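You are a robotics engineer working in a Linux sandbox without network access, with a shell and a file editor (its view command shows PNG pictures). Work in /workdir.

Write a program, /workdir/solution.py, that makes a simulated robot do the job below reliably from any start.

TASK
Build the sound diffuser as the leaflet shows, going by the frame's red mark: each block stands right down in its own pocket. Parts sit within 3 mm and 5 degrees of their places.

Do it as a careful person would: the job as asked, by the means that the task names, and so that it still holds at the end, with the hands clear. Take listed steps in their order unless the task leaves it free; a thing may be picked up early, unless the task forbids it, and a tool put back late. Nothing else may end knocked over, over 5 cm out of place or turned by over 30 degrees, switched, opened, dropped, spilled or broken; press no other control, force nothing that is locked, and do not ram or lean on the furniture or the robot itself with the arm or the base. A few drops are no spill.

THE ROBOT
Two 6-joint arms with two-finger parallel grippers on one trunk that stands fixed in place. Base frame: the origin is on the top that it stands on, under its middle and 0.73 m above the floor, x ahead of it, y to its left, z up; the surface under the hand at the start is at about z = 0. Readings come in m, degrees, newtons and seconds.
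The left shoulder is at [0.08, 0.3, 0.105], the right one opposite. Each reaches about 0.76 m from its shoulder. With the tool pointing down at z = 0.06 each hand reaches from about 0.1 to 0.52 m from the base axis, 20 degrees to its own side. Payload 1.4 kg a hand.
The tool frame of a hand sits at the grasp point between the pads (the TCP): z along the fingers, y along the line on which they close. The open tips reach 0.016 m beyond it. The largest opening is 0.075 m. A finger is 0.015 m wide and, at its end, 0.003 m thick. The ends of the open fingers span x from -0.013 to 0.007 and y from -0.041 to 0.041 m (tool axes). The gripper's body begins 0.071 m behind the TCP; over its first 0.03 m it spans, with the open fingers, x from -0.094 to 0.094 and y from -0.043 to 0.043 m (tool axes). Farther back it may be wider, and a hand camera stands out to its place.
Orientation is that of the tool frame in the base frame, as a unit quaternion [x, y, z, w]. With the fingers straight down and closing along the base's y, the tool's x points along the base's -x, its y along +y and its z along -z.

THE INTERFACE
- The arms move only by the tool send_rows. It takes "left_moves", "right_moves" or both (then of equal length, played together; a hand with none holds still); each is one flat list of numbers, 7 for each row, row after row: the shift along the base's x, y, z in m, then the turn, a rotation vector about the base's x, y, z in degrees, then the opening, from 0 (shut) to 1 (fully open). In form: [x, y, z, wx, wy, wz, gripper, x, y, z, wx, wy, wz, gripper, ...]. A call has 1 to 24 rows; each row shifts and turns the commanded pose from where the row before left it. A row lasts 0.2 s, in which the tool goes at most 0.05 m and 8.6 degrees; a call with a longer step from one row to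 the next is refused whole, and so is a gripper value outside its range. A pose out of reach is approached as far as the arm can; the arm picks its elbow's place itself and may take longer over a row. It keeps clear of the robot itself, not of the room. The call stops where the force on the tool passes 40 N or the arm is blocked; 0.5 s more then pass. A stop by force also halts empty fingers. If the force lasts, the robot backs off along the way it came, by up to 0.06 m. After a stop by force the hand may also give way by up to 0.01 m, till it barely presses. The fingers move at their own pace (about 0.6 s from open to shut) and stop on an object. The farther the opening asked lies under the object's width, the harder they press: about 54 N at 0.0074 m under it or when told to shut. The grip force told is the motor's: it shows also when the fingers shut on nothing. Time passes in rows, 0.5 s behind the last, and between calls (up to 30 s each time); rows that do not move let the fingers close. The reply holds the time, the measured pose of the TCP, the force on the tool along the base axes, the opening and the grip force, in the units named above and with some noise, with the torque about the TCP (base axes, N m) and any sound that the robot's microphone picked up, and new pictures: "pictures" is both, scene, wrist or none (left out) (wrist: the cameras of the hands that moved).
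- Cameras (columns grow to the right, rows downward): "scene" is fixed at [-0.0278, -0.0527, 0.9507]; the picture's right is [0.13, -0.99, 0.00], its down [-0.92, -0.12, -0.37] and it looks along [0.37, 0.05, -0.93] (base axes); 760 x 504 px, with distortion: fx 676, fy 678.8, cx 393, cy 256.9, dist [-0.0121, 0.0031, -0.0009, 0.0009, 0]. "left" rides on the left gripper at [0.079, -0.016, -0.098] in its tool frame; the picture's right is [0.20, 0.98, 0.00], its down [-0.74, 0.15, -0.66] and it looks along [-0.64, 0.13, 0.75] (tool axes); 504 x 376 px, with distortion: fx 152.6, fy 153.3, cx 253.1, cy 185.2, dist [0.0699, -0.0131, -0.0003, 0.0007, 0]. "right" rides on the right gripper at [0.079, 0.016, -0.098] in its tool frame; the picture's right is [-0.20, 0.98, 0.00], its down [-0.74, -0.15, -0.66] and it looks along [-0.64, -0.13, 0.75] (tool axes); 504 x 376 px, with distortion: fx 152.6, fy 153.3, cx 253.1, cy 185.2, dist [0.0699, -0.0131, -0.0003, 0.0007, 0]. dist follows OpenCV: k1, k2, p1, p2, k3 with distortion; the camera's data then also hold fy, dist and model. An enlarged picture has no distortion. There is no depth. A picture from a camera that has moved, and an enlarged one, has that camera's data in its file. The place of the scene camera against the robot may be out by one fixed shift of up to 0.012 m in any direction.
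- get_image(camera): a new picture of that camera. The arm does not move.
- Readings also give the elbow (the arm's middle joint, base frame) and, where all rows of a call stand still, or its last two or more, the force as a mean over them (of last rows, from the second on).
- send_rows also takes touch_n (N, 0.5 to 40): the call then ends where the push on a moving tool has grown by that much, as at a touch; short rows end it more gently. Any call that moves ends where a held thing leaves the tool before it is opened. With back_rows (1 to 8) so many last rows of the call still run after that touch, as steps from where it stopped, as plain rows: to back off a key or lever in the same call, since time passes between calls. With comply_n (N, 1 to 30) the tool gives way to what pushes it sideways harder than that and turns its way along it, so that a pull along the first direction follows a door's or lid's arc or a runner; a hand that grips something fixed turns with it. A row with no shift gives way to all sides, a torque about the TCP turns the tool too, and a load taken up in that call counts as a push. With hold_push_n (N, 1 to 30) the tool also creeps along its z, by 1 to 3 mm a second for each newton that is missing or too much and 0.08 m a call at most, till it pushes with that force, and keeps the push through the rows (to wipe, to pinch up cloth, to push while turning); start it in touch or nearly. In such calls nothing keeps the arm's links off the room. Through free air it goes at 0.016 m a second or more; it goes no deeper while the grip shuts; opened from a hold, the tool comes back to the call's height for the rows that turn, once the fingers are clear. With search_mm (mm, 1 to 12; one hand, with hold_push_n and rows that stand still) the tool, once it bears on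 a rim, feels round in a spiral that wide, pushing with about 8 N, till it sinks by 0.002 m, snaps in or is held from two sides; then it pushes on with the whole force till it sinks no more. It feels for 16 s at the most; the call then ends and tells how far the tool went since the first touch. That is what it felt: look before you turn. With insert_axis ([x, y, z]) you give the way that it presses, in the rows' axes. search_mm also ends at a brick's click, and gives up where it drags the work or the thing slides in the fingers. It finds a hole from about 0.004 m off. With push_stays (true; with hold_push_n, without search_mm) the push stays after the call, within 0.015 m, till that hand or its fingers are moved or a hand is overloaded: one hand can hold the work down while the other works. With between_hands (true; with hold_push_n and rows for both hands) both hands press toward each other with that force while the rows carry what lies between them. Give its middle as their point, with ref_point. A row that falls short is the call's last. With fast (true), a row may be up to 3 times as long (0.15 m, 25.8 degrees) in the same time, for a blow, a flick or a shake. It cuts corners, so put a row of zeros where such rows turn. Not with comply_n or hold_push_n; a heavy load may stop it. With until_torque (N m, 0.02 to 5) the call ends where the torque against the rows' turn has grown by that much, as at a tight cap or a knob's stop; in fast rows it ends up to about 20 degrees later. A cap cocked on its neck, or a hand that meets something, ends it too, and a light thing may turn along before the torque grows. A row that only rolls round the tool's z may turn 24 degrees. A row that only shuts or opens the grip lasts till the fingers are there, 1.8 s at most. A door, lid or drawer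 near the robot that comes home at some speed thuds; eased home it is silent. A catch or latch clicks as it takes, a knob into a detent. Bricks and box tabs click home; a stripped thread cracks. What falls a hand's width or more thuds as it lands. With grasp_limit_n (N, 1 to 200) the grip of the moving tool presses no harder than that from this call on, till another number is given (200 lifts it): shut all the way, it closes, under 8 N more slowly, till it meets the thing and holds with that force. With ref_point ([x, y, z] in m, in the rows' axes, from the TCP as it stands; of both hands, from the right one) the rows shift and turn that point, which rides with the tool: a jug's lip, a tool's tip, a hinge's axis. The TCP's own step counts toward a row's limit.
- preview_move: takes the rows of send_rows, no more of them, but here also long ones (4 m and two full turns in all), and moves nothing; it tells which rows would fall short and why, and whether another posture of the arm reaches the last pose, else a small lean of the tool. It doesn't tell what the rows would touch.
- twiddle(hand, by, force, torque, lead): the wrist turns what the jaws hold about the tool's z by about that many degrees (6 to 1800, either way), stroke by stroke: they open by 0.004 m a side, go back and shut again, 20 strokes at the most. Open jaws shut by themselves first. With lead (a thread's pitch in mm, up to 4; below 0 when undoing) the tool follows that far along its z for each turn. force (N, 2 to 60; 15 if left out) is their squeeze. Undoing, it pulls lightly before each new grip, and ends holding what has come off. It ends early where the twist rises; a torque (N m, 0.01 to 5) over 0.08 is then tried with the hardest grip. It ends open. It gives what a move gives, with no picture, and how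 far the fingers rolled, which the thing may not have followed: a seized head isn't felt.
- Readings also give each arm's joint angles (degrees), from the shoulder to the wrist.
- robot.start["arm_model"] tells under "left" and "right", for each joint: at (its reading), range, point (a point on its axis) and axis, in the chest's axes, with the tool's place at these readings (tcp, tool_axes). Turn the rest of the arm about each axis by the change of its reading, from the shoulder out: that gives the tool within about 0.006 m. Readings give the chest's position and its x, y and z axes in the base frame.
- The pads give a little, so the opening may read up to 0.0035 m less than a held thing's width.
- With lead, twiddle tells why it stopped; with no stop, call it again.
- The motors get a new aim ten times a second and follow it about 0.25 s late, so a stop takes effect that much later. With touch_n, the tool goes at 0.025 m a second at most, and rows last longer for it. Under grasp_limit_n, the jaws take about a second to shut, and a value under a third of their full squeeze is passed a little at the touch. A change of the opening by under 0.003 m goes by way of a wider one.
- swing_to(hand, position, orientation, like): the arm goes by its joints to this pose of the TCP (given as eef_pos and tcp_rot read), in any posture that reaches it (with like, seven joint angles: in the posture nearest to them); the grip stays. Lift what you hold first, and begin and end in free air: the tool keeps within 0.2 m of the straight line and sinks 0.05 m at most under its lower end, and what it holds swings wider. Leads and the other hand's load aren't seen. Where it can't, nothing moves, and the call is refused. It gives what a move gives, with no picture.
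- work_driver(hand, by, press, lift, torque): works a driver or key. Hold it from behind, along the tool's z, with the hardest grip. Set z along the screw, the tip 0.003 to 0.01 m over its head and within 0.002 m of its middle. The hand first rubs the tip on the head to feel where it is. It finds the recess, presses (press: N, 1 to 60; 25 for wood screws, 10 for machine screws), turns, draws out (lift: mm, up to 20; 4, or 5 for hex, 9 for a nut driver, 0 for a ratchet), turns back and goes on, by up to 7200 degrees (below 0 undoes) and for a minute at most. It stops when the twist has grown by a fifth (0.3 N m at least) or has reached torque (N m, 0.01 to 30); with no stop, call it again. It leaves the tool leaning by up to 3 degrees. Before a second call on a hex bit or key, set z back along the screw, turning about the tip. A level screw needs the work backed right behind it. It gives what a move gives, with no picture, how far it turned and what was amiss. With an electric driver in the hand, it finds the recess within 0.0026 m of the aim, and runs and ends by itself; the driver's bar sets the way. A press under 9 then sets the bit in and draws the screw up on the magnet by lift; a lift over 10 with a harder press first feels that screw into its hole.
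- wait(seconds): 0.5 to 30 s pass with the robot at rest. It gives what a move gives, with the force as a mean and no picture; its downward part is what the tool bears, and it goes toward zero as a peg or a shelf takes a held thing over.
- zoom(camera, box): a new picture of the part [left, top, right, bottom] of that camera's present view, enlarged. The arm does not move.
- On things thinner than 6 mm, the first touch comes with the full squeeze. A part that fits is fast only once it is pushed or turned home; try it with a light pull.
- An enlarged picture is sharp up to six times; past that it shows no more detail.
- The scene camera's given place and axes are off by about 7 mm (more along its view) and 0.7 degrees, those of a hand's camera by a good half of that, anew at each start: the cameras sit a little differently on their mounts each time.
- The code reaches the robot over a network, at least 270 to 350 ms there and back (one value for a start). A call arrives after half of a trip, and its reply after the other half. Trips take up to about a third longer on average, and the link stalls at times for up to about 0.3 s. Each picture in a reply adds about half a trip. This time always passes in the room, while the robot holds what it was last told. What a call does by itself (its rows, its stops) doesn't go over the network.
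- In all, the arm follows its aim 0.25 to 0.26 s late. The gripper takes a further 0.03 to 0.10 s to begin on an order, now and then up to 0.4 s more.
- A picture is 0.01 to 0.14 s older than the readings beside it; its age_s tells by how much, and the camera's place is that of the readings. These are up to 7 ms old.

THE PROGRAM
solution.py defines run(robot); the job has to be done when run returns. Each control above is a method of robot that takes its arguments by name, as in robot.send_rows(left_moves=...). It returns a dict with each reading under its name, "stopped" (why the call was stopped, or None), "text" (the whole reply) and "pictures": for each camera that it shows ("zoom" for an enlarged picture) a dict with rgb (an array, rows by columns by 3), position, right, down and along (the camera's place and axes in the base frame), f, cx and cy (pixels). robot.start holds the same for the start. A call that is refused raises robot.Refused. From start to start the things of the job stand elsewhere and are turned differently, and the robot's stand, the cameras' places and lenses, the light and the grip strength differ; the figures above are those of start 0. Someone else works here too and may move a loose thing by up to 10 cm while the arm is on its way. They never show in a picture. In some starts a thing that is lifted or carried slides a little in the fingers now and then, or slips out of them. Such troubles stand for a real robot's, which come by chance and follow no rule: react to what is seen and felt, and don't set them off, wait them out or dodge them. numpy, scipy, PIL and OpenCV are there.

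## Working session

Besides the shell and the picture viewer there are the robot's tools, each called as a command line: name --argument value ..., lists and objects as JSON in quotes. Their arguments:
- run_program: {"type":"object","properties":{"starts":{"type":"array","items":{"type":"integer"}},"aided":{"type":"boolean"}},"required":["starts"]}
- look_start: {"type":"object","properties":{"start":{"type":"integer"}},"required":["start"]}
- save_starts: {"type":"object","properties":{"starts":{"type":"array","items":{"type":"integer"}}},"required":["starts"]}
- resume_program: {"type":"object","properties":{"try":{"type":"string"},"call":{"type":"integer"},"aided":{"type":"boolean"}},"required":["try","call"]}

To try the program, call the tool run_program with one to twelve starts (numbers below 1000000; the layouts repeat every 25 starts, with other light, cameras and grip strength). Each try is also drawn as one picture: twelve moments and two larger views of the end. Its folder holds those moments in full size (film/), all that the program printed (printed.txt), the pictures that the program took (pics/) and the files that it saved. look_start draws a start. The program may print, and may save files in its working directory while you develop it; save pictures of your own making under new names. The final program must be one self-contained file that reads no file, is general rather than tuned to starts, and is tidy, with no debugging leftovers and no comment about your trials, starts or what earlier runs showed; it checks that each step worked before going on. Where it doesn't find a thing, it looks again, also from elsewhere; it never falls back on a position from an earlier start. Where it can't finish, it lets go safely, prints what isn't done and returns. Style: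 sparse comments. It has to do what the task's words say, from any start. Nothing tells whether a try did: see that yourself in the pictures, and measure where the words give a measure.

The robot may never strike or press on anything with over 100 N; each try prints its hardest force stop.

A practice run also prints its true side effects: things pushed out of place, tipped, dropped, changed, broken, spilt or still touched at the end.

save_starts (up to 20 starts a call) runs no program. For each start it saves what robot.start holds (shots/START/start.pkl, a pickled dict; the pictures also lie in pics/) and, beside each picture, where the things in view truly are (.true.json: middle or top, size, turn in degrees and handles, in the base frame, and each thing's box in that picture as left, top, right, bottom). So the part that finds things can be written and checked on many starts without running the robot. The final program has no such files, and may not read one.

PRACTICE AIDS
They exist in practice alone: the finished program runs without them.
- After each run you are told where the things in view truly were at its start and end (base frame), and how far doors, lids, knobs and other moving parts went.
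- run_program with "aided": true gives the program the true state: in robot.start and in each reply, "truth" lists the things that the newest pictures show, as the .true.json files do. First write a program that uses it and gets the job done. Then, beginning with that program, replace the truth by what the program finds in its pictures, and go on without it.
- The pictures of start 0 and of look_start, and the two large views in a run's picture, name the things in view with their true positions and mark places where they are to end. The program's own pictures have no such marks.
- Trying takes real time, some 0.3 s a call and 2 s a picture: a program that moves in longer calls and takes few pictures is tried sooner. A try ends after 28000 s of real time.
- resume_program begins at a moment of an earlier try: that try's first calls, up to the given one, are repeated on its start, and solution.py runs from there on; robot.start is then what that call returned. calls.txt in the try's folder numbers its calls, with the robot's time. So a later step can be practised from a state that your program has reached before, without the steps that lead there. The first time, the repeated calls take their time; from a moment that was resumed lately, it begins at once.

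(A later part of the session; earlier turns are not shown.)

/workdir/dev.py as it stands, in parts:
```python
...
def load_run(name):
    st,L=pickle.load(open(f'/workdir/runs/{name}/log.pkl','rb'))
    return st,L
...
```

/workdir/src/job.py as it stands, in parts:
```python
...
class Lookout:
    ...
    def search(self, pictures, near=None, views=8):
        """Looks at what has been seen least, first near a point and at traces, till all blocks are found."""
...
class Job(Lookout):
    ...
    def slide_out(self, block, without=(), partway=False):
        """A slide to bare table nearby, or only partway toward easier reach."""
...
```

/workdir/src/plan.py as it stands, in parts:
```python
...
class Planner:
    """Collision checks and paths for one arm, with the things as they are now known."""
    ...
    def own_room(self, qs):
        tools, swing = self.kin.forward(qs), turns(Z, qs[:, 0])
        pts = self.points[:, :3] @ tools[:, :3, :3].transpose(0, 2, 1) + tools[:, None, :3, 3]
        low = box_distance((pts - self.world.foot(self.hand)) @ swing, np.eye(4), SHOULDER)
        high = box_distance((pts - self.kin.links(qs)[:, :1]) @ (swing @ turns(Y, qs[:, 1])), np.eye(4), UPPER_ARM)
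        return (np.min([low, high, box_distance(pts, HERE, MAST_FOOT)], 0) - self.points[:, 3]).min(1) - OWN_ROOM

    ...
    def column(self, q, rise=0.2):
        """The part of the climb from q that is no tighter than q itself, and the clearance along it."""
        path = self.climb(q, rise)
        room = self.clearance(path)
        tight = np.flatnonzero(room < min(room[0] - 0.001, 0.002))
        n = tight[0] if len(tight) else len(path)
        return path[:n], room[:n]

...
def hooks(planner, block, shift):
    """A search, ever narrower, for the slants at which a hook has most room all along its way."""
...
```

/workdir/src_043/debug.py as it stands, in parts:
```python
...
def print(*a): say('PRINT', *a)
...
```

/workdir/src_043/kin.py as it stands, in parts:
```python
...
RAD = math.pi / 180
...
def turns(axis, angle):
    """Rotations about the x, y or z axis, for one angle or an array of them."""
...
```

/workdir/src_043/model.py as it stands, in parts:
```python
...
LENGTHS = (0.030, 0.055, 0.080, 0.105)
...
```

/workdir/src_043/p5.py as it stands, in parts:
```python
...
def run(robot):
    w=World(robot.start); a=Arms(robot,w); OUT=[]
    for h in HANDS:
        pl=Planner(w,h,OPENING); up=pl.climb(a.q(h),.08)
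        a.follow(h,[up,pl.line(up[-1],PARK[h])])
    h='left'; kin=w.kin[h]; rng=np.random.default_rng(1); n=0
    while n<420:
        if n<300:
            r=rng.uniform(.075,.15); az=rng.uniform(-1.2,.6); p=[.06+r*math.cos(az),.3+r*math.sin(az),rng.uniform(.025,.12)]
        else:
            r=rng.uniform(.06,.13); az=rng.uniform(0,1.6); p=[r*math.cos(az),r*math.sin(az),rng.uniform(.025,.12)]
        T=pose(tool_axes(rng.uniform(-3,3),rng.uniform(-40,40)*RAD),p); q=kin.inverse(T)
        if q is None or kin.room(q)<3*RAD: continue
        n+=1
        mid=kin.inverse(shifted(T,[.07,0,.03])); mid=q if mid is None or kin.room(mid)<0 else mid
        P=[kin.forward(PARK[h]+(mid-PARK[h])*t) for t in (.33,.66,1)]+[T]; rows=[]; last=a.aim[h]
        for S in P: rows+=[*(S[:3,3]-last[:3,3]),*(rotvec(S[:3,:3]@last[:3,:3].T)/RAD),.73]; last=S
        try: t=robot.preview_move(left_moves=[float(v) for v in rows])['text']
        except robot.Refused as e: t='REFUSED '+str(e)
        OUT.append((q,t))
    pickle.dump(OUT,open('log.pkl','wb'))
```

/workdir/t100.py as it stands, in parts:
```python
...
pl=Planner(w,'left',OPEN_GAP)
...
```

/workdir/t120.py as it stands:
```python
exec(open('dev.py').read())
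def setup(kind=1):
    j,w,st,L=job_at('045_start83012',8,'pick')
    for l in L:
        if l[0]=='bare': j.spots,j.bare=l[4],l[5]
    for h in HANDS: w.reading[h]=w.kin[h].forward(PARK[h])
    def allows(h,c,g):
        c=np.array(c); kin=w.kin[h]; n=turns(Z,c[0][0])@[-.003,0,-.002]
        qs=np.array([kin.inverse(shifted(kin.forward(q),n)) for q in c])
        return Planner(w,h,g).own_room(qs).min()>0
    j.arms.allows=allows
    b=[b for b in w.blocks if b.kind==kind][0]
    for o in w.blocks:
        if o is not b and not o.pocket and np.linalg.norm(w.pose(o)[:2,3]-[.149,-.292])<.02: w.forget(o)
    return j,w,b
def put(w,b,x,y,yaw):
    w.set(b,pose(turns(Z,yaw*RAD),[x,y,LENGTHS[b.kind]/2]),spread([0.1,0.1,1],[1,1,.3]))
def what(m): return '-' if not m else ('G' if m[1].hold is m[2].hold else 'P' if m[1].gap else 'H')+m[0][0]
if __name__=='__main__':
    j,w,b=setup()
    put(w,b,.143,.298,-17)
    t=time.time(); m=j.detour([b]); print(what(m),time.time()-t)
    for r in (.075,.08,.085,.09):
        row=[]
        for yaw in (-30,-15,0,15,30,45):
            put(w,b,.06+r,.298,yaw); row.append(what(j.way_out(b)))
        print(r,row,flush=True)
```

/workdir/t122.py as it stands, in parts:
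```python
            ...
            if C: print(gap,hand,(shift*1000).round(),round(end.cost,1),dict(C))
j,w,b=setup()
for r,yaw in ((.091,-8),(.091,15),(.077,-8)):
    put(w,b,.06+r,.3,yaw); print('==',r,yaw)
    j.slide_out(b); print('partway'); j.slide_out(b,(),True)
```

```bash
cd /workdir && grep -v "see frame None" runs/046_start83012/log.txt | head -70 | cut -c1-190
```

```text
FORGET b4 [143.0, 298.0, 28.0]
SEARCH [0.143  0.298  0.0275]
VIEW left [150.0, 268.0, 20.0]
  #3 t644 l 26   tcp [209.0, 185.0, 175.0] miss [2.0, -0.7, 0.3] F [0.3, 0.2, 0.7] gap 0.055 
  #4 look l f 326 drift [-1.1, -0.8, -0.2]
VIEW left [150.0, 268.0, 20.0]
  #6 t653 l 32   tcp [165.0, 220.0, 180.0] miss [1.0, 2.0, 0.7] F [0.2, -1.3, 0.4] gap 0.055 
  #7 look l f 372 drift [-0.5, 1.0, -0.6]
FOUND 16 faint [] leaflets [[443.0, -29.0], [412.0, 497.0]]
DETOUR [('b4', [143.0, 298.0, 28.0])]
   detour b4
PICK left b4 [143.0, 298.0, 28.0] lean 47 q [-64.0, 1.0, 140.0, 76.0, -31.0, -65.0] cost 0.0 cpu 32
SLIDE to [150.0, 328.0, 28.0]
  #72 t708 l 3   tcp [164.0, 219.0, 181.0] miss [-0.0, -1.3, 0.6] F [-0.2, -0.9, 0.1] gap 0.0 
!! Trouble in travel no clear way
PRINT medium block: no clear way
  #73 t710 l 3   tcp [164.0, 219.0, 181.0] miss [0.0, 0.0, 0.0] F [1.0, -0.4, 0.8] gap 0.0 
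  #74 t712 l 3   tcp [164.0, 219.0, 191.0] miss [-0.4, 0.0, -0.1] F [-0.4, -0.8, 0.9] gap 0.0 
DETOUR [('b4', [143.0, 298.0, 28.0])]
   detour b4
PICK left b4 [143.0, 298.0, 28.0] lean 45 q [-61.0, 1.0, 139.0, 75.0, -29.0, -59.0] cost 0.0 cpu 60
SLIDE to [150.0, 328.0, 28.0]
  #142 t762 l 3   tcp [164.0, 219.0, 191.0] miss [0.1, 0.0, 0.3] F [0.7, -1.0, 0.6] gap 0.0 
  #143 t766 l 14   tcp [132.0, 260.0, 76.0] miss [0.8, -1.3, -0.4] F [0.9, 0.1, 1.3] gap 0.0 
  #144 look l f 310 drift [0.1, -0.7, 0.1]
      see b4 True 0.77/0.75 [-0.1, 1.3, 2.6] [0.4, 0.2, -0.1]
  #145 t768 l 2   tcp [131.0, 264.0, 67.0] miss [-0.5, 1.7, 0.3] F [-0.7, 1.8, 0.4] gap 0.0 
  #146 look l f 678 drift [0.0, -0.5, -0.1]
  #147 t770 l 3 {'touch_n': 12}  tcp [132.0, 262.0, 47.0] miss [0.1, 0.3, 0.4] F [-0.7, 0.4, 0.8] gap 0.0 
  #148 t771 l 2 {'touch_n': 12}  tcp [131.0, 262.0, 36.0] miss [-0.5, 0.1, -0.5] F [0.1, 0.3, 1.3] gap 0.0 
  #149 t773 l 3   tcp [131.0, 262.0, 36.0] miss [0.0, 0.0, 0.0] F [-0.6, 0.1, 0.4] gap 0.0 
  #150 t775 l 8   tcp [139.0, 297.0, 25.0] miss [-0.3, 0.1, -0.4] F [-0.9, -0.8, 1.1] gap 0.0 
  #151 t776 l 3   tcp [139.0, 297.0, 25.0] miss [-0.1, 0.0, 0.0] F [0.6, -2.0, 0.2] gap 0.0 
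  #152 t777 l 2   tcp [138.0, 294.0, 25.0] miss [0.3, 2.2, -0.2] F [-0.2, 1.1, -0.2] gap 0.0 
  #153 t778 l 5  out of reach tcp [138.0, 294.0, 40.0] miss [-0.2, -0.9, -15.0] F [-0.1, -0.1, -1.2] gap 0.0 
  #154 t780 l 5  out of reach tcp [138.0, 294.0, 40.0] miss [-0.0, -0.8, -30.3] F [0.3, 0.0, -0.4] gap 0.0 
  #155 t780 l 5  out of reach tcp [138.0, 294.0, 40.0] miss [-0.1, -0.8, -30.2] F [0.9, -0.2, -0.2] gap 0.0 
  #156 t782 l 5  out of reach tcp [138.0, 294.0, 40.0] miss [-0.1, -0.8, -30.1] F [0.8, -0.5, 0.0] gap 0.0 
  #157 t783 l 5  out of reach tcp [138.0, 294.0, 40.0] miss [-0.1, -0.8, -30.2] F [0.2, -0.4, 0.2] gap 0.0 
FORGET b4 [150.0, 330.0, 28.0]
SEARCH [0.14979418 0.32990088 0.02782816]
VIEW left [150.0, 288.0, 20.0]
  #158 t784 l 24  out of reach tcp [138.0, 294.0, 40.0] miss [-127.8, -42.6, -191.8] F [0.0, -0.1, -0.7] gap 0.0 
  #159 t785 l 2 {'touch_n': 12}  tcp [139.0, 285.0, 45.0] miss [0.5, 0.0, -0.1] F [2.4, -0.9, -0.2] gap 0.0 
  #160 t791 l 23   tcp [271.0, 330.0, 236.0] miss [0.4, -1.2, 0.4] F [0.5, -0.3, 1.5] gap 0.0 
  #161 look l f 341 drift [-0.9, 0.1, 0.0]
VIEW left [150.0, 288.0, 20.0]
  #162 t793 l 7   tcp [346.0, 234.0, 156.0] miss [-0.0, 2.9, 0.4] F [0.2, 0.8, 0.4] gap 0.0 
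  #163 look l f 325 drift [-0.5, -0.9, -0.4]
FOUND 16 faint [] leaflets [[443.0, -29.0], [412.0, 497.0]]
SLID True [149.0, 328.0, 27.0]
DETOUR [('b4', [149.0, 328.0, 27.0])]
   detour b4
PICK right b4 [149.0, 328.0, 27.0] lean 65 q [77.0, 37.0, 102.0, -28.0, -11.0, 47.0] cost 0.1 cpu 76
SLIDE to [150.0, 348.0, 27.0]
  #190 t821 r 3   tcp [286.0, -363.0, 270.0] miss [0.0, 0.2, 0.0] F [0.6, -0.6, -0.2] gap 0.0 
  #191 t826 l 23   tcp [299.0, 361.0, 272.0] miss [1.4, -1.3, -0.9] F [-0.2, -0.7, 0.5] gap 0.0 
  #193 t833 r 29  out of reach tcp [142.0, 285.0, 115.0] miss [1.1, -0.6, 19.6] F [-0.7, 0.8, 0.1] gap 0.0 
  #194 t835 r 4 {'touch_n': 12}  tcp [162.0, 287.0, 136.0] miss [-2.6, 1.0, -6.8] F [0.5, 2.4, 1.2] gap 0.0 
  #195 t837 r 7  out of reach tcp [143.0, 285.0, 112.0] miss [2.1, -0.5, 16.3] F [0.8, 2.2, 1.6] gap 0.0 
  #196 t840 r 4 {'touch_n': 12}  tcp [161.0, 291.0, 139.0] miss [-1.4, -0.0, -8.7] F [-0.5, 0.4, 0.6] gap 0.0 
  #197 t841 r 7  out of reach tcp [142.0, 285.0, 113.0] miss [1.9, -0.2, 17.7] F [-0.2, -1.7, 0.5] gap 0.0 
  #198 t843 r 3 {'touch_n': 12}  tcp [167.0, 288.0, 113.0] miss [-2.8, -0.6, -1.6] F [-0.3, -0.4, 0.4] gap 0.0 
!! Trouble in travel the arm falls short
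PRINT medium block: the arm falls short
  #199 t845 r 3   tcp [167.0, 288.0, 113.0] miss [0.4, 0.0, 0.0] F [0.5, -0.8, 0.8] gap 0.0 
  #200 t847 r 8   tcp [168.0, 289.0, 166.0] miss [0.3, 1.2, -6.9] F [-0.2, 0.6, -1.5] gap 0.0 
DETOUR [('b4', [149.0, 328.0, 27.0])]
   detour b4
PICK left b4 [149.0, 328.0, 27.0] lean 42 q [-64.0, 5.0, 144.0, 75.0, -9.0, 46.0] cost 2.4 cpu 87
```

```bash
cd /workdir && grep -v "see frame None" runs/046_start83012/log.txt | tail -n +70 | cut -c1-170 | head -70; python3 - <<'EOF'
exec(open('dev.py').read())
st,L=load_run('046_start83012')
import collections
C=collections.Counter()
for e in L:
    if e[0]=='call':
        t=[l for l in e[4].get('text','').split('\n') if 'reach' in l or 'short' in l]
        if e[2]=='preview_move': C[re.sub(r'[\d.]+','',t[0] if t else '')[:0]+(re.search(r'\(row \d+: ([^;]*)',t[0])[1] if t and '(row' in t[0] else 'ok')]+=1
        elif t and e[1] in (153,158,193,195): print(e[1],t)
print(C)
EOF
```

```text
PICK left b4 [149.0, 328.0, 27.0] lean 42 q [-64.0, 5.0, 144.0, 75.0, -9.0, 46.0] cost 2.4 cpu 87
SLIDE to [170.0, 348.0, 27.0]
  #202 t859 l 3   tcp [299.0, 361.0, 273.0] miss [0.0, 0.0, 0.1] F [-0.1, 0.2, -0.9] gap 0.0 
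  #203 t864 r 25   tcp [288.0, -365.0, 271.0] miss [1.4, -1.0, 4.8] F [0.1, -0.4, 0.6] gap 0.0 
!! Trouble in travel no clear way
PRINT medium block: no clear way
  #204 t868 l 3   tcp [299.0, 361.0, 273.0] miss [0.1, 0.0, 0.0] F [-0.4, 0.8, -0.9] gap 0.0 
  #204 t868 l 1   tcp [299.0, 361.0, 273.0] miss [0.0, 0.0, 0.0] F [-0.4, 0.8, -0.9] gap 0.0 
DETOUR [('b4', [149.0, 328.0, 27.0])]
   detour b4
PICK left b4 [149.0, 328.0, 27.0] lean 29 q [-49.0, -4.0, 142.0, 71.0, -14.0, 30.0] cost 0.3 cpu 104
SLIDE to [150.0, 348.0, 27.0]
  #213 t886 l 3   tcp [299.0, 361.0, 273.0] miss [0.0, 0.0, 0.1] F [-0.2, -0.5, -0.3] gap 0.0 
  #214 t891 l 19   tcp [148.0, 286.0, 90.0] miss [-0.7, -1.6, -0.7] F [0.2, 0.0, -0.4] gap 0.0 
  #215 look l f 330 drift [0.3, -1.2, -0.8]
  #216 t893 l 3   tcp [148.0, 289.0, 72.0] miss [-1.1, 1.5, 1.1] F [-0.1, 0.5, -0.2] gap 0.0 
  #217 look l f 648 drift [0.5, -1.1, -0.6]
  #218 t895 l 3 {'touch_n': 12}  tcp [149.0, 289.0, 51.0] miss [-0.2, 1.5, 0.6] F [0.0, 0.9, -0.4] gap 0.0 
  #219 t896 l 2 {'touch_n': 12}  tcp [149.0, 288.0, 41.0] miss [0.1, 0.2, 0.6] F [0.3, 0.2, -0.3] gap 0.0 
  #220 t898 l 3   tcp [149.0, 288.0, 41.0] miss [0.1, 0.0, 0.0] F [0.8, 0.7, 0.2] gap 0.0 
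  #221 t900 l 6   tcp [150.0, 313.0, 31.0] miss [-0.6, -0.8, -0.7] F [0.4, -3.0, -0.9] gap 0.0 
  #222 t901 l 3   tcp [150.0, 313.0, 31.0] miss [0.1, 0.2, 0.0] F [-0.2, -1.0, -1.0] gap 0.0 
  #223 t902 l 2   tcp [150.0, 310.0, 31.0] miss [0.3, 2.0, 0.0] F [-0.1, 0.5, -0.2] gap 0.0 
  #224 t904 l 5   tcp [150.0, 310.0, 60.0] miss [0.3, -0.4, -0.7] F [-0.1, -0.4, -0.9] gap 0.0 
  #225 t905 l 5   tcp [150.0, 310.0, 89.0] miss [0.1, 0.1, -1.0] F [1.8, -0.7, 0.3] gap 0.0 
FORGET b4 [150.0, 349.0, 28.0]
SEARCH [0.15017934 0.34929025 0.02775934]
VIEW left [150.0, 288.0, 20.0]
  #226 t908 l 11   tcp [232.0, 282.0, 154.0] miss [-0.8, -2.1, 0.5] F [-1.4, 0.1, -0.3] gap 0.0 
  #227 look l f 446 drift [-0.4, -1.1, -0.6]
VIEW left [150.0, 288.0, 20.0]
  #228 t911 l 7   tcp [203.0, 153.0, 162.0] miss [0.2, 4.2, 0.7] F [0.2, 0.1, -0.6] gap 0.0 
  #229 look l f 293 drift [-1.2, -0.7, 0.1]
FOUND 16 faint [] leaflets [[443.0, -29.0], [412.0, 497.0]]
SLID True [152.0, 347.0, 27.0]
DETOUR [('b4', [152.0, 347.0, 27.0])]
   detour None
PRINT medium block: no way to move it is found
FORGET b4 [152.0, 347.0, 27.0]
SEARCH [0.15224588 0.34663497 0.02745995]
VIEW left [150.0, 288.0, 20.0]
  #232 t941 l 64   tcp [242.0, 206.0, 155.0] miss [0.7, -1.6, -0.1] F [-0.4, 0.3, -0.5] gap 0.0 
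  #233 look l f 305 drift [-1.0, 0.1, 0.1]
VIEW left [170.0, 288.0, 20.0]
  #235 t951 l 35   tcp [204.0, 276.0, 154.0] miss [2.1, 0.3, 1.8] F [0.1, -1.0, 0.5] gap 0.0 
  #236 look l f 281 drift [-0.2, -1.2, 0.1]
FOUND 16 faint [] leaflets [[443.0, -29.0], [412.0, 497.0]]
DETOUR [('b4', [153.0, 346.0, 28.0])]
   detour None
PRINT medium block: no way to move it is found
FORGET b4 [153.0, 346.0, 28.0]
SEARCH [0.15262818 0.34637328 0.02756891]
VIEW left [150.0, 288.0, 20.0]
  #238 t974 l 33   tcp [256.0, 302.0, 251.0] miss [-0.8, 1.5, -2.4] F [0.6, -0.3, -0.7] gap 0.0 
  #239 look l f 435 drift [-1.6, 0.3, -0.5]
VIEW left [150.0, 288.0, 20.0]
  #240 t976 l 5   tcp [240.0, 225.0, 183.0] miss [2.6, -2.0, 2.9] F [0.0, 0.2, 0.3] gap 0.0 
  #241 look l f 420 drift [-1.4, 0.4, -0.4]
FOUND 16 faint [] leaflets [[443.0, -29.0], [412.0, 497.0]]
  #242 t981 l 14   tcp [297.0, 363.0, 272.0] miss [0.1, 0.7, -1.1] F [-0.6, 0.0, -0.9] gap 0.0 
PRINT Blocks that are not in their pockets: medium, long, long, long, long, extra long, extra long, extra long, extra long
153 ["left hand out of reach, approached as far as the arm can: row 2 (row 2: the arm would meet the robot's body; short by 0.005 m and 0.0 degrees)"]
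158 ["left hand out of reach, approached as far as the arm can: row 1 (row 1: the arm would meet the robot's body; short by 0.03 m and 0.0 degrees)"]
193 ['right hand out of reach, approached as far as the arm can: row 2 (row 2: the arm would meet the other arm; short by 0.008 m and 0.0 degrees)']
195 ['right hand out of reach, approached as far as the arm can: row 5 (row 5: the arm would meet the other arm; short by 0.008 m and 0.0 degrees)']
Counter({"the arm would meet the robot's body": 161, 'ok': 3, 'the arm would meet the other arm': 2})
```

```bash
cd /workdir && cat > t125.py <<'EOF'
exec(open('t120.py').read().split("if __name__")[0])
for kind in eval(sys.argv[1]):
    j,w,b=setup(kind)
    HOOK_HEIGHT=LENGTHS[kind]-0.007
    for r in (.07,.077,.084,.091):
      for yaw in (-17,40):
        put(w,b,.06+r,.298,yaw); pl=Planner(w,'left',0,None,[b]); row=[]
        for a in (-50,-30,-10):
            sh=turns(Z,a*RAD)[:,0]*.05; s=hooks(pl,b,sh)
            if not s: row.append(None); continue
            qs=np.array([x.q for x in s[:16]]); o=pl.own_room(qs); k=o.argmax()
            col=pl.column(qs[k],.06)[0]
            row.append((round(o[k]*1000),len(col),round(pl.own_room(np.array(col)).min()*1000),(qs[k]/RAD).round().astype(int).tolist()))
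        print(kind,r,yaw,row,flush=True)
EOF
(python3 t125.py "[0,1]" > o1.txt &  python3 t125.py "[2,3]" > o2.txt; wait); cat o1.txt o2.txt
```

```text
0 0.07 -17 [None, None, None]
0 0.07 40 [None, None, None]
0 0.077 -17 [None, None, None]
0 0.077 40 [None, None, None]
0 0.084 -17 [(1, 6, -1, [-1, -17, 144, 72, -21, -50]), None, (-2, 2, -4, [4, -15, 143, 80, -16, -86])]
0 0.084 40 [(1, 6, 0, [-3, -17, 144, 72, -21, -51]), None, None]
0 0.091 -17 [(3, 6, 3, [-4, -17, 144, 72, -22, -54]), (0, 5, -4, [-3, -17, 143, 75, -21, -67]), (-2, 4, -5, [-53, -8, 145, 76, -3, 61])]
0 0.091 40 [(4, 5, 3, [-7, -16, 143, 75, -25, -70]), (0, 5, -6, [0, -14, 143, 75, -17, -62]), (-1, 2, -3, [4, -14, 143, 80, -16, -86])]
1 0.07 -17 [None, None, None]
1 0.07 40 [None, None, None]
1 0.077 -17 [(-4, 3, -7, [0, -16, 139, 80, -20, -51]), None, None]
1 0.077 40 [(-4, 3, -5, [1, -18, 139, 80, -19, -49]), None, None]
1 0.084 -17 [(2, 3, 1, [-2, -16, 138, 80, -21, -52]), None, None]
1 0.084 40 [(4, 3, 2, [-3, -14, 138, 80, -21, -53]), None, None]
1 0.091 -17 [(4, 3, 4, [-10, -18, 139, 79, -25, -56]), (-2, 3, -5, [1, -21, 139, 81, -19, -62]), None]
1 0.091 40 [(7, 4, 6, [-2, -19, 138, 78, -20, -49]), None, None]
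2 0.07 -17 [None, None, None]
2 0.07 40 [None, None, None]
2 0.077 -17 [None, None, None]
2 0.077 40 [None, None, None]
2 0.084 -17 [None, None, None]
2 0.084 40 [None, None, None]
2 0.091 -17 [None, None, None]
2 0.091 40 [None, None, None]
3 0.07 -17 [None, None, None]
3 0.07 40 [None, None, None]
3 0.077 -17 [None, None, None]
3 0.077 40 [None, None, None]
3 0.084 -17 [None, None, None]
3 0.084 40 [None, None, None]
3 0.091 -17 [(-3, 7, -3, [-12, -62, 138, 83, -22, -37]), None, None]
3 0.091 40 [(-2, 7, -2, [9, -49, 134, 83, -12, -34]), None, None]
```

```bash
cd /workdir && python3 - <<'EOF'
s=open('t122.py').read()
s=s[:s.index("j,w,b=setup()")]+'''j,w,b=setup()
for x,y,yaw in eval(sys.argv[1]):
    put(w,b,x,y,yaw); print('==',x,y,yaw)
    j.slide_out(b); print('partway'); j.slide_out(b,(),True)
'''
open('t122.py','w').write(s)
EOF
(python3 t122.py "[(.152,.347,-9)]" > o1.txt &  python3 t122.py "[(.149,.328,-12)]" > o2.txt; wait); cat o1.txt o2.txt | cut -c1-170
```

```text
== 0.152 0.347 -9
partway
== 0.149 0.328 -12
partway
0 left [21. 20.  0.] 0.1 {'allows -1': 3, 'route': 8, 'allows 0': 1, 'allows -0': 1, 'room': 1, 'allows 1': 1, 'allows -2': 1}
0 left [ 1. 20.  0.] 0.5 {'allows 2': 6, 'allows 1': 7, 'allows 0': 2, 'OK': 1}
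0 right [21. 20.  0.] 0.1 {'column 2 7': 16}
0 right [ 1. 20.  0.] 0.5 {'OK': 16}
```

```bash
cd /workdir && cp solution.py solution_debug_046.py && cp solution_043.py solution.py && wc -l solution.py && ls && ls runs | tail -40
```

```text
2112 solution.py
a.txt
b.txt
build.sh
chk.py
dev.py
dry.py
e043.txt
endpics.py
fake.py
m.png
mkresume.py
o1.txt
o2.txt
pics
replay.py
runs
self.pkl
shots
solution.py
solution_012.py
solution_043.py
solution_debug_046.py
src
src_012
src_014
src_021
src_022
src_024
src_026
src_034
src_036
src_039
src_043
start0
t1.py
t10.py
t100.py
t101.py
t102.py
t103.py
t104.py
t105.py
t106.py
t107.py
t108.py
t109.py
t11.py
t110.py
t111.py
t112.py
t113.py
t114.py
t115.py
t116.py
t117.py
t12.py
t120.py
t121.py
t122.py
t123.py
t124.py
t125.py
t13.py
t14.py
t15.py
t16.py
t17.py
t18.py
t19.py
t2.py
t20.py
t21.py
t22.py
t23.py
t24.py
t3.py
t30.py
t31.py
t32.py
t33.py
t34.py
t4.py
t40.py
t41.py
t42.py
t43.py
t44.py
t45.py
t46.py
t47.py
t48.py
t49.py
t5.py
t50.py
t51.py
t52.py
t53.py
t54.py
t55.py
t56.py
t57.py
t58.py
t59.py
t6.py
t60.py
t61.py
t62.py
t63.py
t64.py
t65.py
t66.py
t67.py
t68.py
t69.py
t7.py
t70.py
t71.py
t72.py
t73.py
t74.py
t75.py
t76.py
t77.py
t78.py
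t79.py
t8.py
t80.py
t81.py
t82.py
t83.py
t84.py
t85.py
t86.py
t87.py
t88.py
t9.py
t90.py
t91.py
t92.py
t93.py
t94.py
t95.py
t96.py
t97.py
t98.py
t99.py
tmp
tools.py
tro.sh
039_start55001
039_start56002
039_start57003
039_start58007
039_start59011
039_start60012
039_start61014
039_start62016
039_start63019
039_start64021
039_start65022
040_start63019
041_start63019
042_start63019
043_start70019
043_start71000
043_start72001
043_start73002
043_start74003
043_start75004
043_start76005
043_start77006
043_start78007
043_start79008
043_start80009
043_start81010
044_start82011
044_start83012
044_start84013
044_start85014
044_start86015
044_start87016
044_start88017
044_start89018
044_start90020
044_start91021
044_start92022
044_start93023
045_start83012
046_start83012
```

```bash
cd /workdir && cat chk.py && cat endpics.py && head -30 e043.txt
```

```text
# checks end truth (pasted) against the pattern: frame x y yaw | kind x y z yaw ...
import numpy as np,sys
PAT=((2,0,3,1),(3,1,2,0),(0,3,1,2),(1,2,0,3)); H={33:0,46:1,58:2,71:3}
for line in open(sys.argv[1]):
    n,f,b=line.split('|'); f=[float(v) for v in f.split()]; a=np.radians(f[2]+90); R=np.array([[np.cos(a),-np.sin(a)],[np.sin(a),np.cos(a)]])
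    worst=wy=0; used=set(); ok=True
    for blk in b.split(';'):
        x,y,z,yaw=[float(v) for v in blk.split()]; p=(np.array([x,y])-f[:2])@R
        i,j=np.round(1.5-p/46.5).astype(int); ok&=PAT[i][j]==H[int(z)]; used.add((int(i),int(j)))
        worst=max(worst,np.linalg.norm(p-(1.5-np.array([i,j]))*46.5)); wy=max(wy,abs((yaw-f[2]+45)%90-45))
    print(n,'pattern',ok,len(used),'worst mm %.1f deg %.0f'%(worst,wy),'unlisted',[(i,j) for i in range(4) for j in range(4) if (i,j) not in used])
# montage of the last hand-camera close-up and the last film frame of each try of a batch
import sys,glob,cv2,numpy as np
ims=[]
for d in sorted(glob.glob(f'runs/{sys.argv[1]}_start*')):
    p=sorted(glob.glob(d+'/pics/*zoom.png'),key=lambda s:int(s.split('/')[-1].split('_')[0]))
    im=cv2.resize(cv2.imread(p[-int(sys.argv[2]) if len(sys.argv)>2 else -1]),(480,358))
    im=np.clip(255*(im/255.)**.75,0,255).astype('u1')
    cv2.putText(im,d.split('start')[1],(5,20),0,.7,(0,255,255),2); ims.append(im)
while len(ims)%4: ims.append(ims[0]*0)
cv2.imwrite('m.png',np.vstack([np.hstack(ims[k:k+4]) for k in range(0,len(ims),4)]))
70019|359 42 -85|389 -25 33 -85;427 72 33 -85;330 110 33 -85;291 12 33 -85;435 -21 46 -85;283 105 46 -85;381 67 46 5;338 17 46 -85;287 59 58 -84;423 119 58 -85;342 -30 58 -85;385 21 58 -85;334 64 71 5;296 -34 71 -85;431 25 71 -85
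71000|275 37 -89|205 12 33 2;300 -32 33 -89;250 106 33 -178;345 62 33 -89;297 61 46 -89;347 -31 46 -89;203 105 46 -179;252 13 46 -89;299 15 58 92;343 109 58 -89;254 -34 58 -179;205 59 58 1;345 16 71 -89;206 -34 71 2;297 108 71 1
72001|278 -11 -90|301 -82 33 -91;349 12 33 -90;255 58 33 180;208 -35 33 -90;209 59 46 0;348 -82 46 -90;302 12 46 0;255 -35 46 0;209 12 58 -1;349 59 58 -91;302 -35 58 -91;254 -81 58 180;208 -82 71 -90;348 -35 71 0;255 12 71 -91
73002|299 31 -86|231 2 33 -86;327 -38 33 -86;271 99 33 4;367 58 33 -86;277 6 46 -86;373 -35 46 -86;225 96 46 -176;321 56 46 4;324 8 58 -87;364 105 58 -87;280 -41 58 -177;228 49 58 -176;370 12 71 -86;274 53 71 -86;318 102 71 -86
74003|368 29 -100|380 -44 33 80;296 18 33 -10;358 102 33 -10;442 40 33 -100;312 110 46 -10;342 9 46 -100;396 47 46 -100;426 -52 46 -100;304 64 58 -100;388 2 58 -100;450 86 58 -10;333 -37 58 -100;434 -7 71 -100;404 93 71 80;349 56 71 -100
75004|323 -70 -90|393 -47 33 -90;299 0 33 -180;253 -93 33 179;347 -140 33 -90;393 -140 46 -90;253 0 46 0;346 -46 46 -90;300 -93 46 0;300 -140 58 -180;393 0 58 -90;346 -94 58 -90;253 -47 58 -180;393 -93 71 -90;253 -141 71 0;299 -47 71 180
76005|322 35 -89|252 11 33 -89;392 60 33 1;347 -34 33 91;298 105 33 -89;251 105 46 1;394 -33 46 -89;300 12 46 91;345 59 46 -89;346 12 58 91;391 106 58 -89;300 -35 58 -179;252 57 58 -89;298 58 71 1;254 -36 71 -89;393 13 71 1
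77006|338 21 -88|363 -48 33 92;269 -5 33 -88;407 47 33 -87;312 91 33 -178;265 89 46 2;410 -47 46 -88;315 -3 46 -178;360 46 46 92;362 -1 58 92;405 94 58 -88;267 42 58 -178;317 -50 58 92;313 44 71 -88;270 -51 71 -88;359 92 71 92
78007|334 29 -88|309 98 33 -178;404 54 33 -89;265 3 33 92;360 -41 33 -88;262 96 46 2;406 -39 46 -88;312 4 46 2;356 53 46 -88;313 -42 58 -88;263 50 58 -88;402 101 58 1;358 6 58 -88;310 51 71 -88;405 7 71 -88;266 -43 71 -178
79008|322 -58 -91|252 -80 33 89;393 -36 33 179;345 -129 33 -2;300 13 33 -91;298 -81 46 -91;254 14 46 -1;346 -35 46 89;392 -130 46 -91;395 10 58 89;253 -34 58 -91;345 -82 58 88;298 -128 58 -91;392 -84 71 -1;251 -127 71 -91;300 -34 71 -92
80009|351 30 -86|282 2 33 4;379 -38 33 -176;324 99 33 -87;420 57 33 -87;425 -35 46 -86;373 55 46 -86;330 5 46 94;277 95 46 3;280 48 58 -87;417 104 58 -87;376 8 58 -177;332 -42 58 -87;370 101 71 93;422 11 71 -86;326 52 71 -87
81010|311 30 -92|240 9 33 -92;291 101 33 -2;382 50 33 88;331 -41 33 -92;287 7 46 88;378 -44 46 -92;243 102 46 178;335 52 46 -92;333 5 58 177;285 -40 58 -93;384 97 58 -93;241 56 58 -92;380 4 71 -92;238 -38 71 -92;337 99 71 -92
```

```bash
cd /workdir && python3 endpics.py 044 && ls runs/044_start84013 && cat runs/044_start84013/printed.txt | tail -20
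```

```text
calls.txt
film
film.png
pics
printed.txt
solution.py
short block: the block is not made out
All sixteen blocks stand in their pockets.
```

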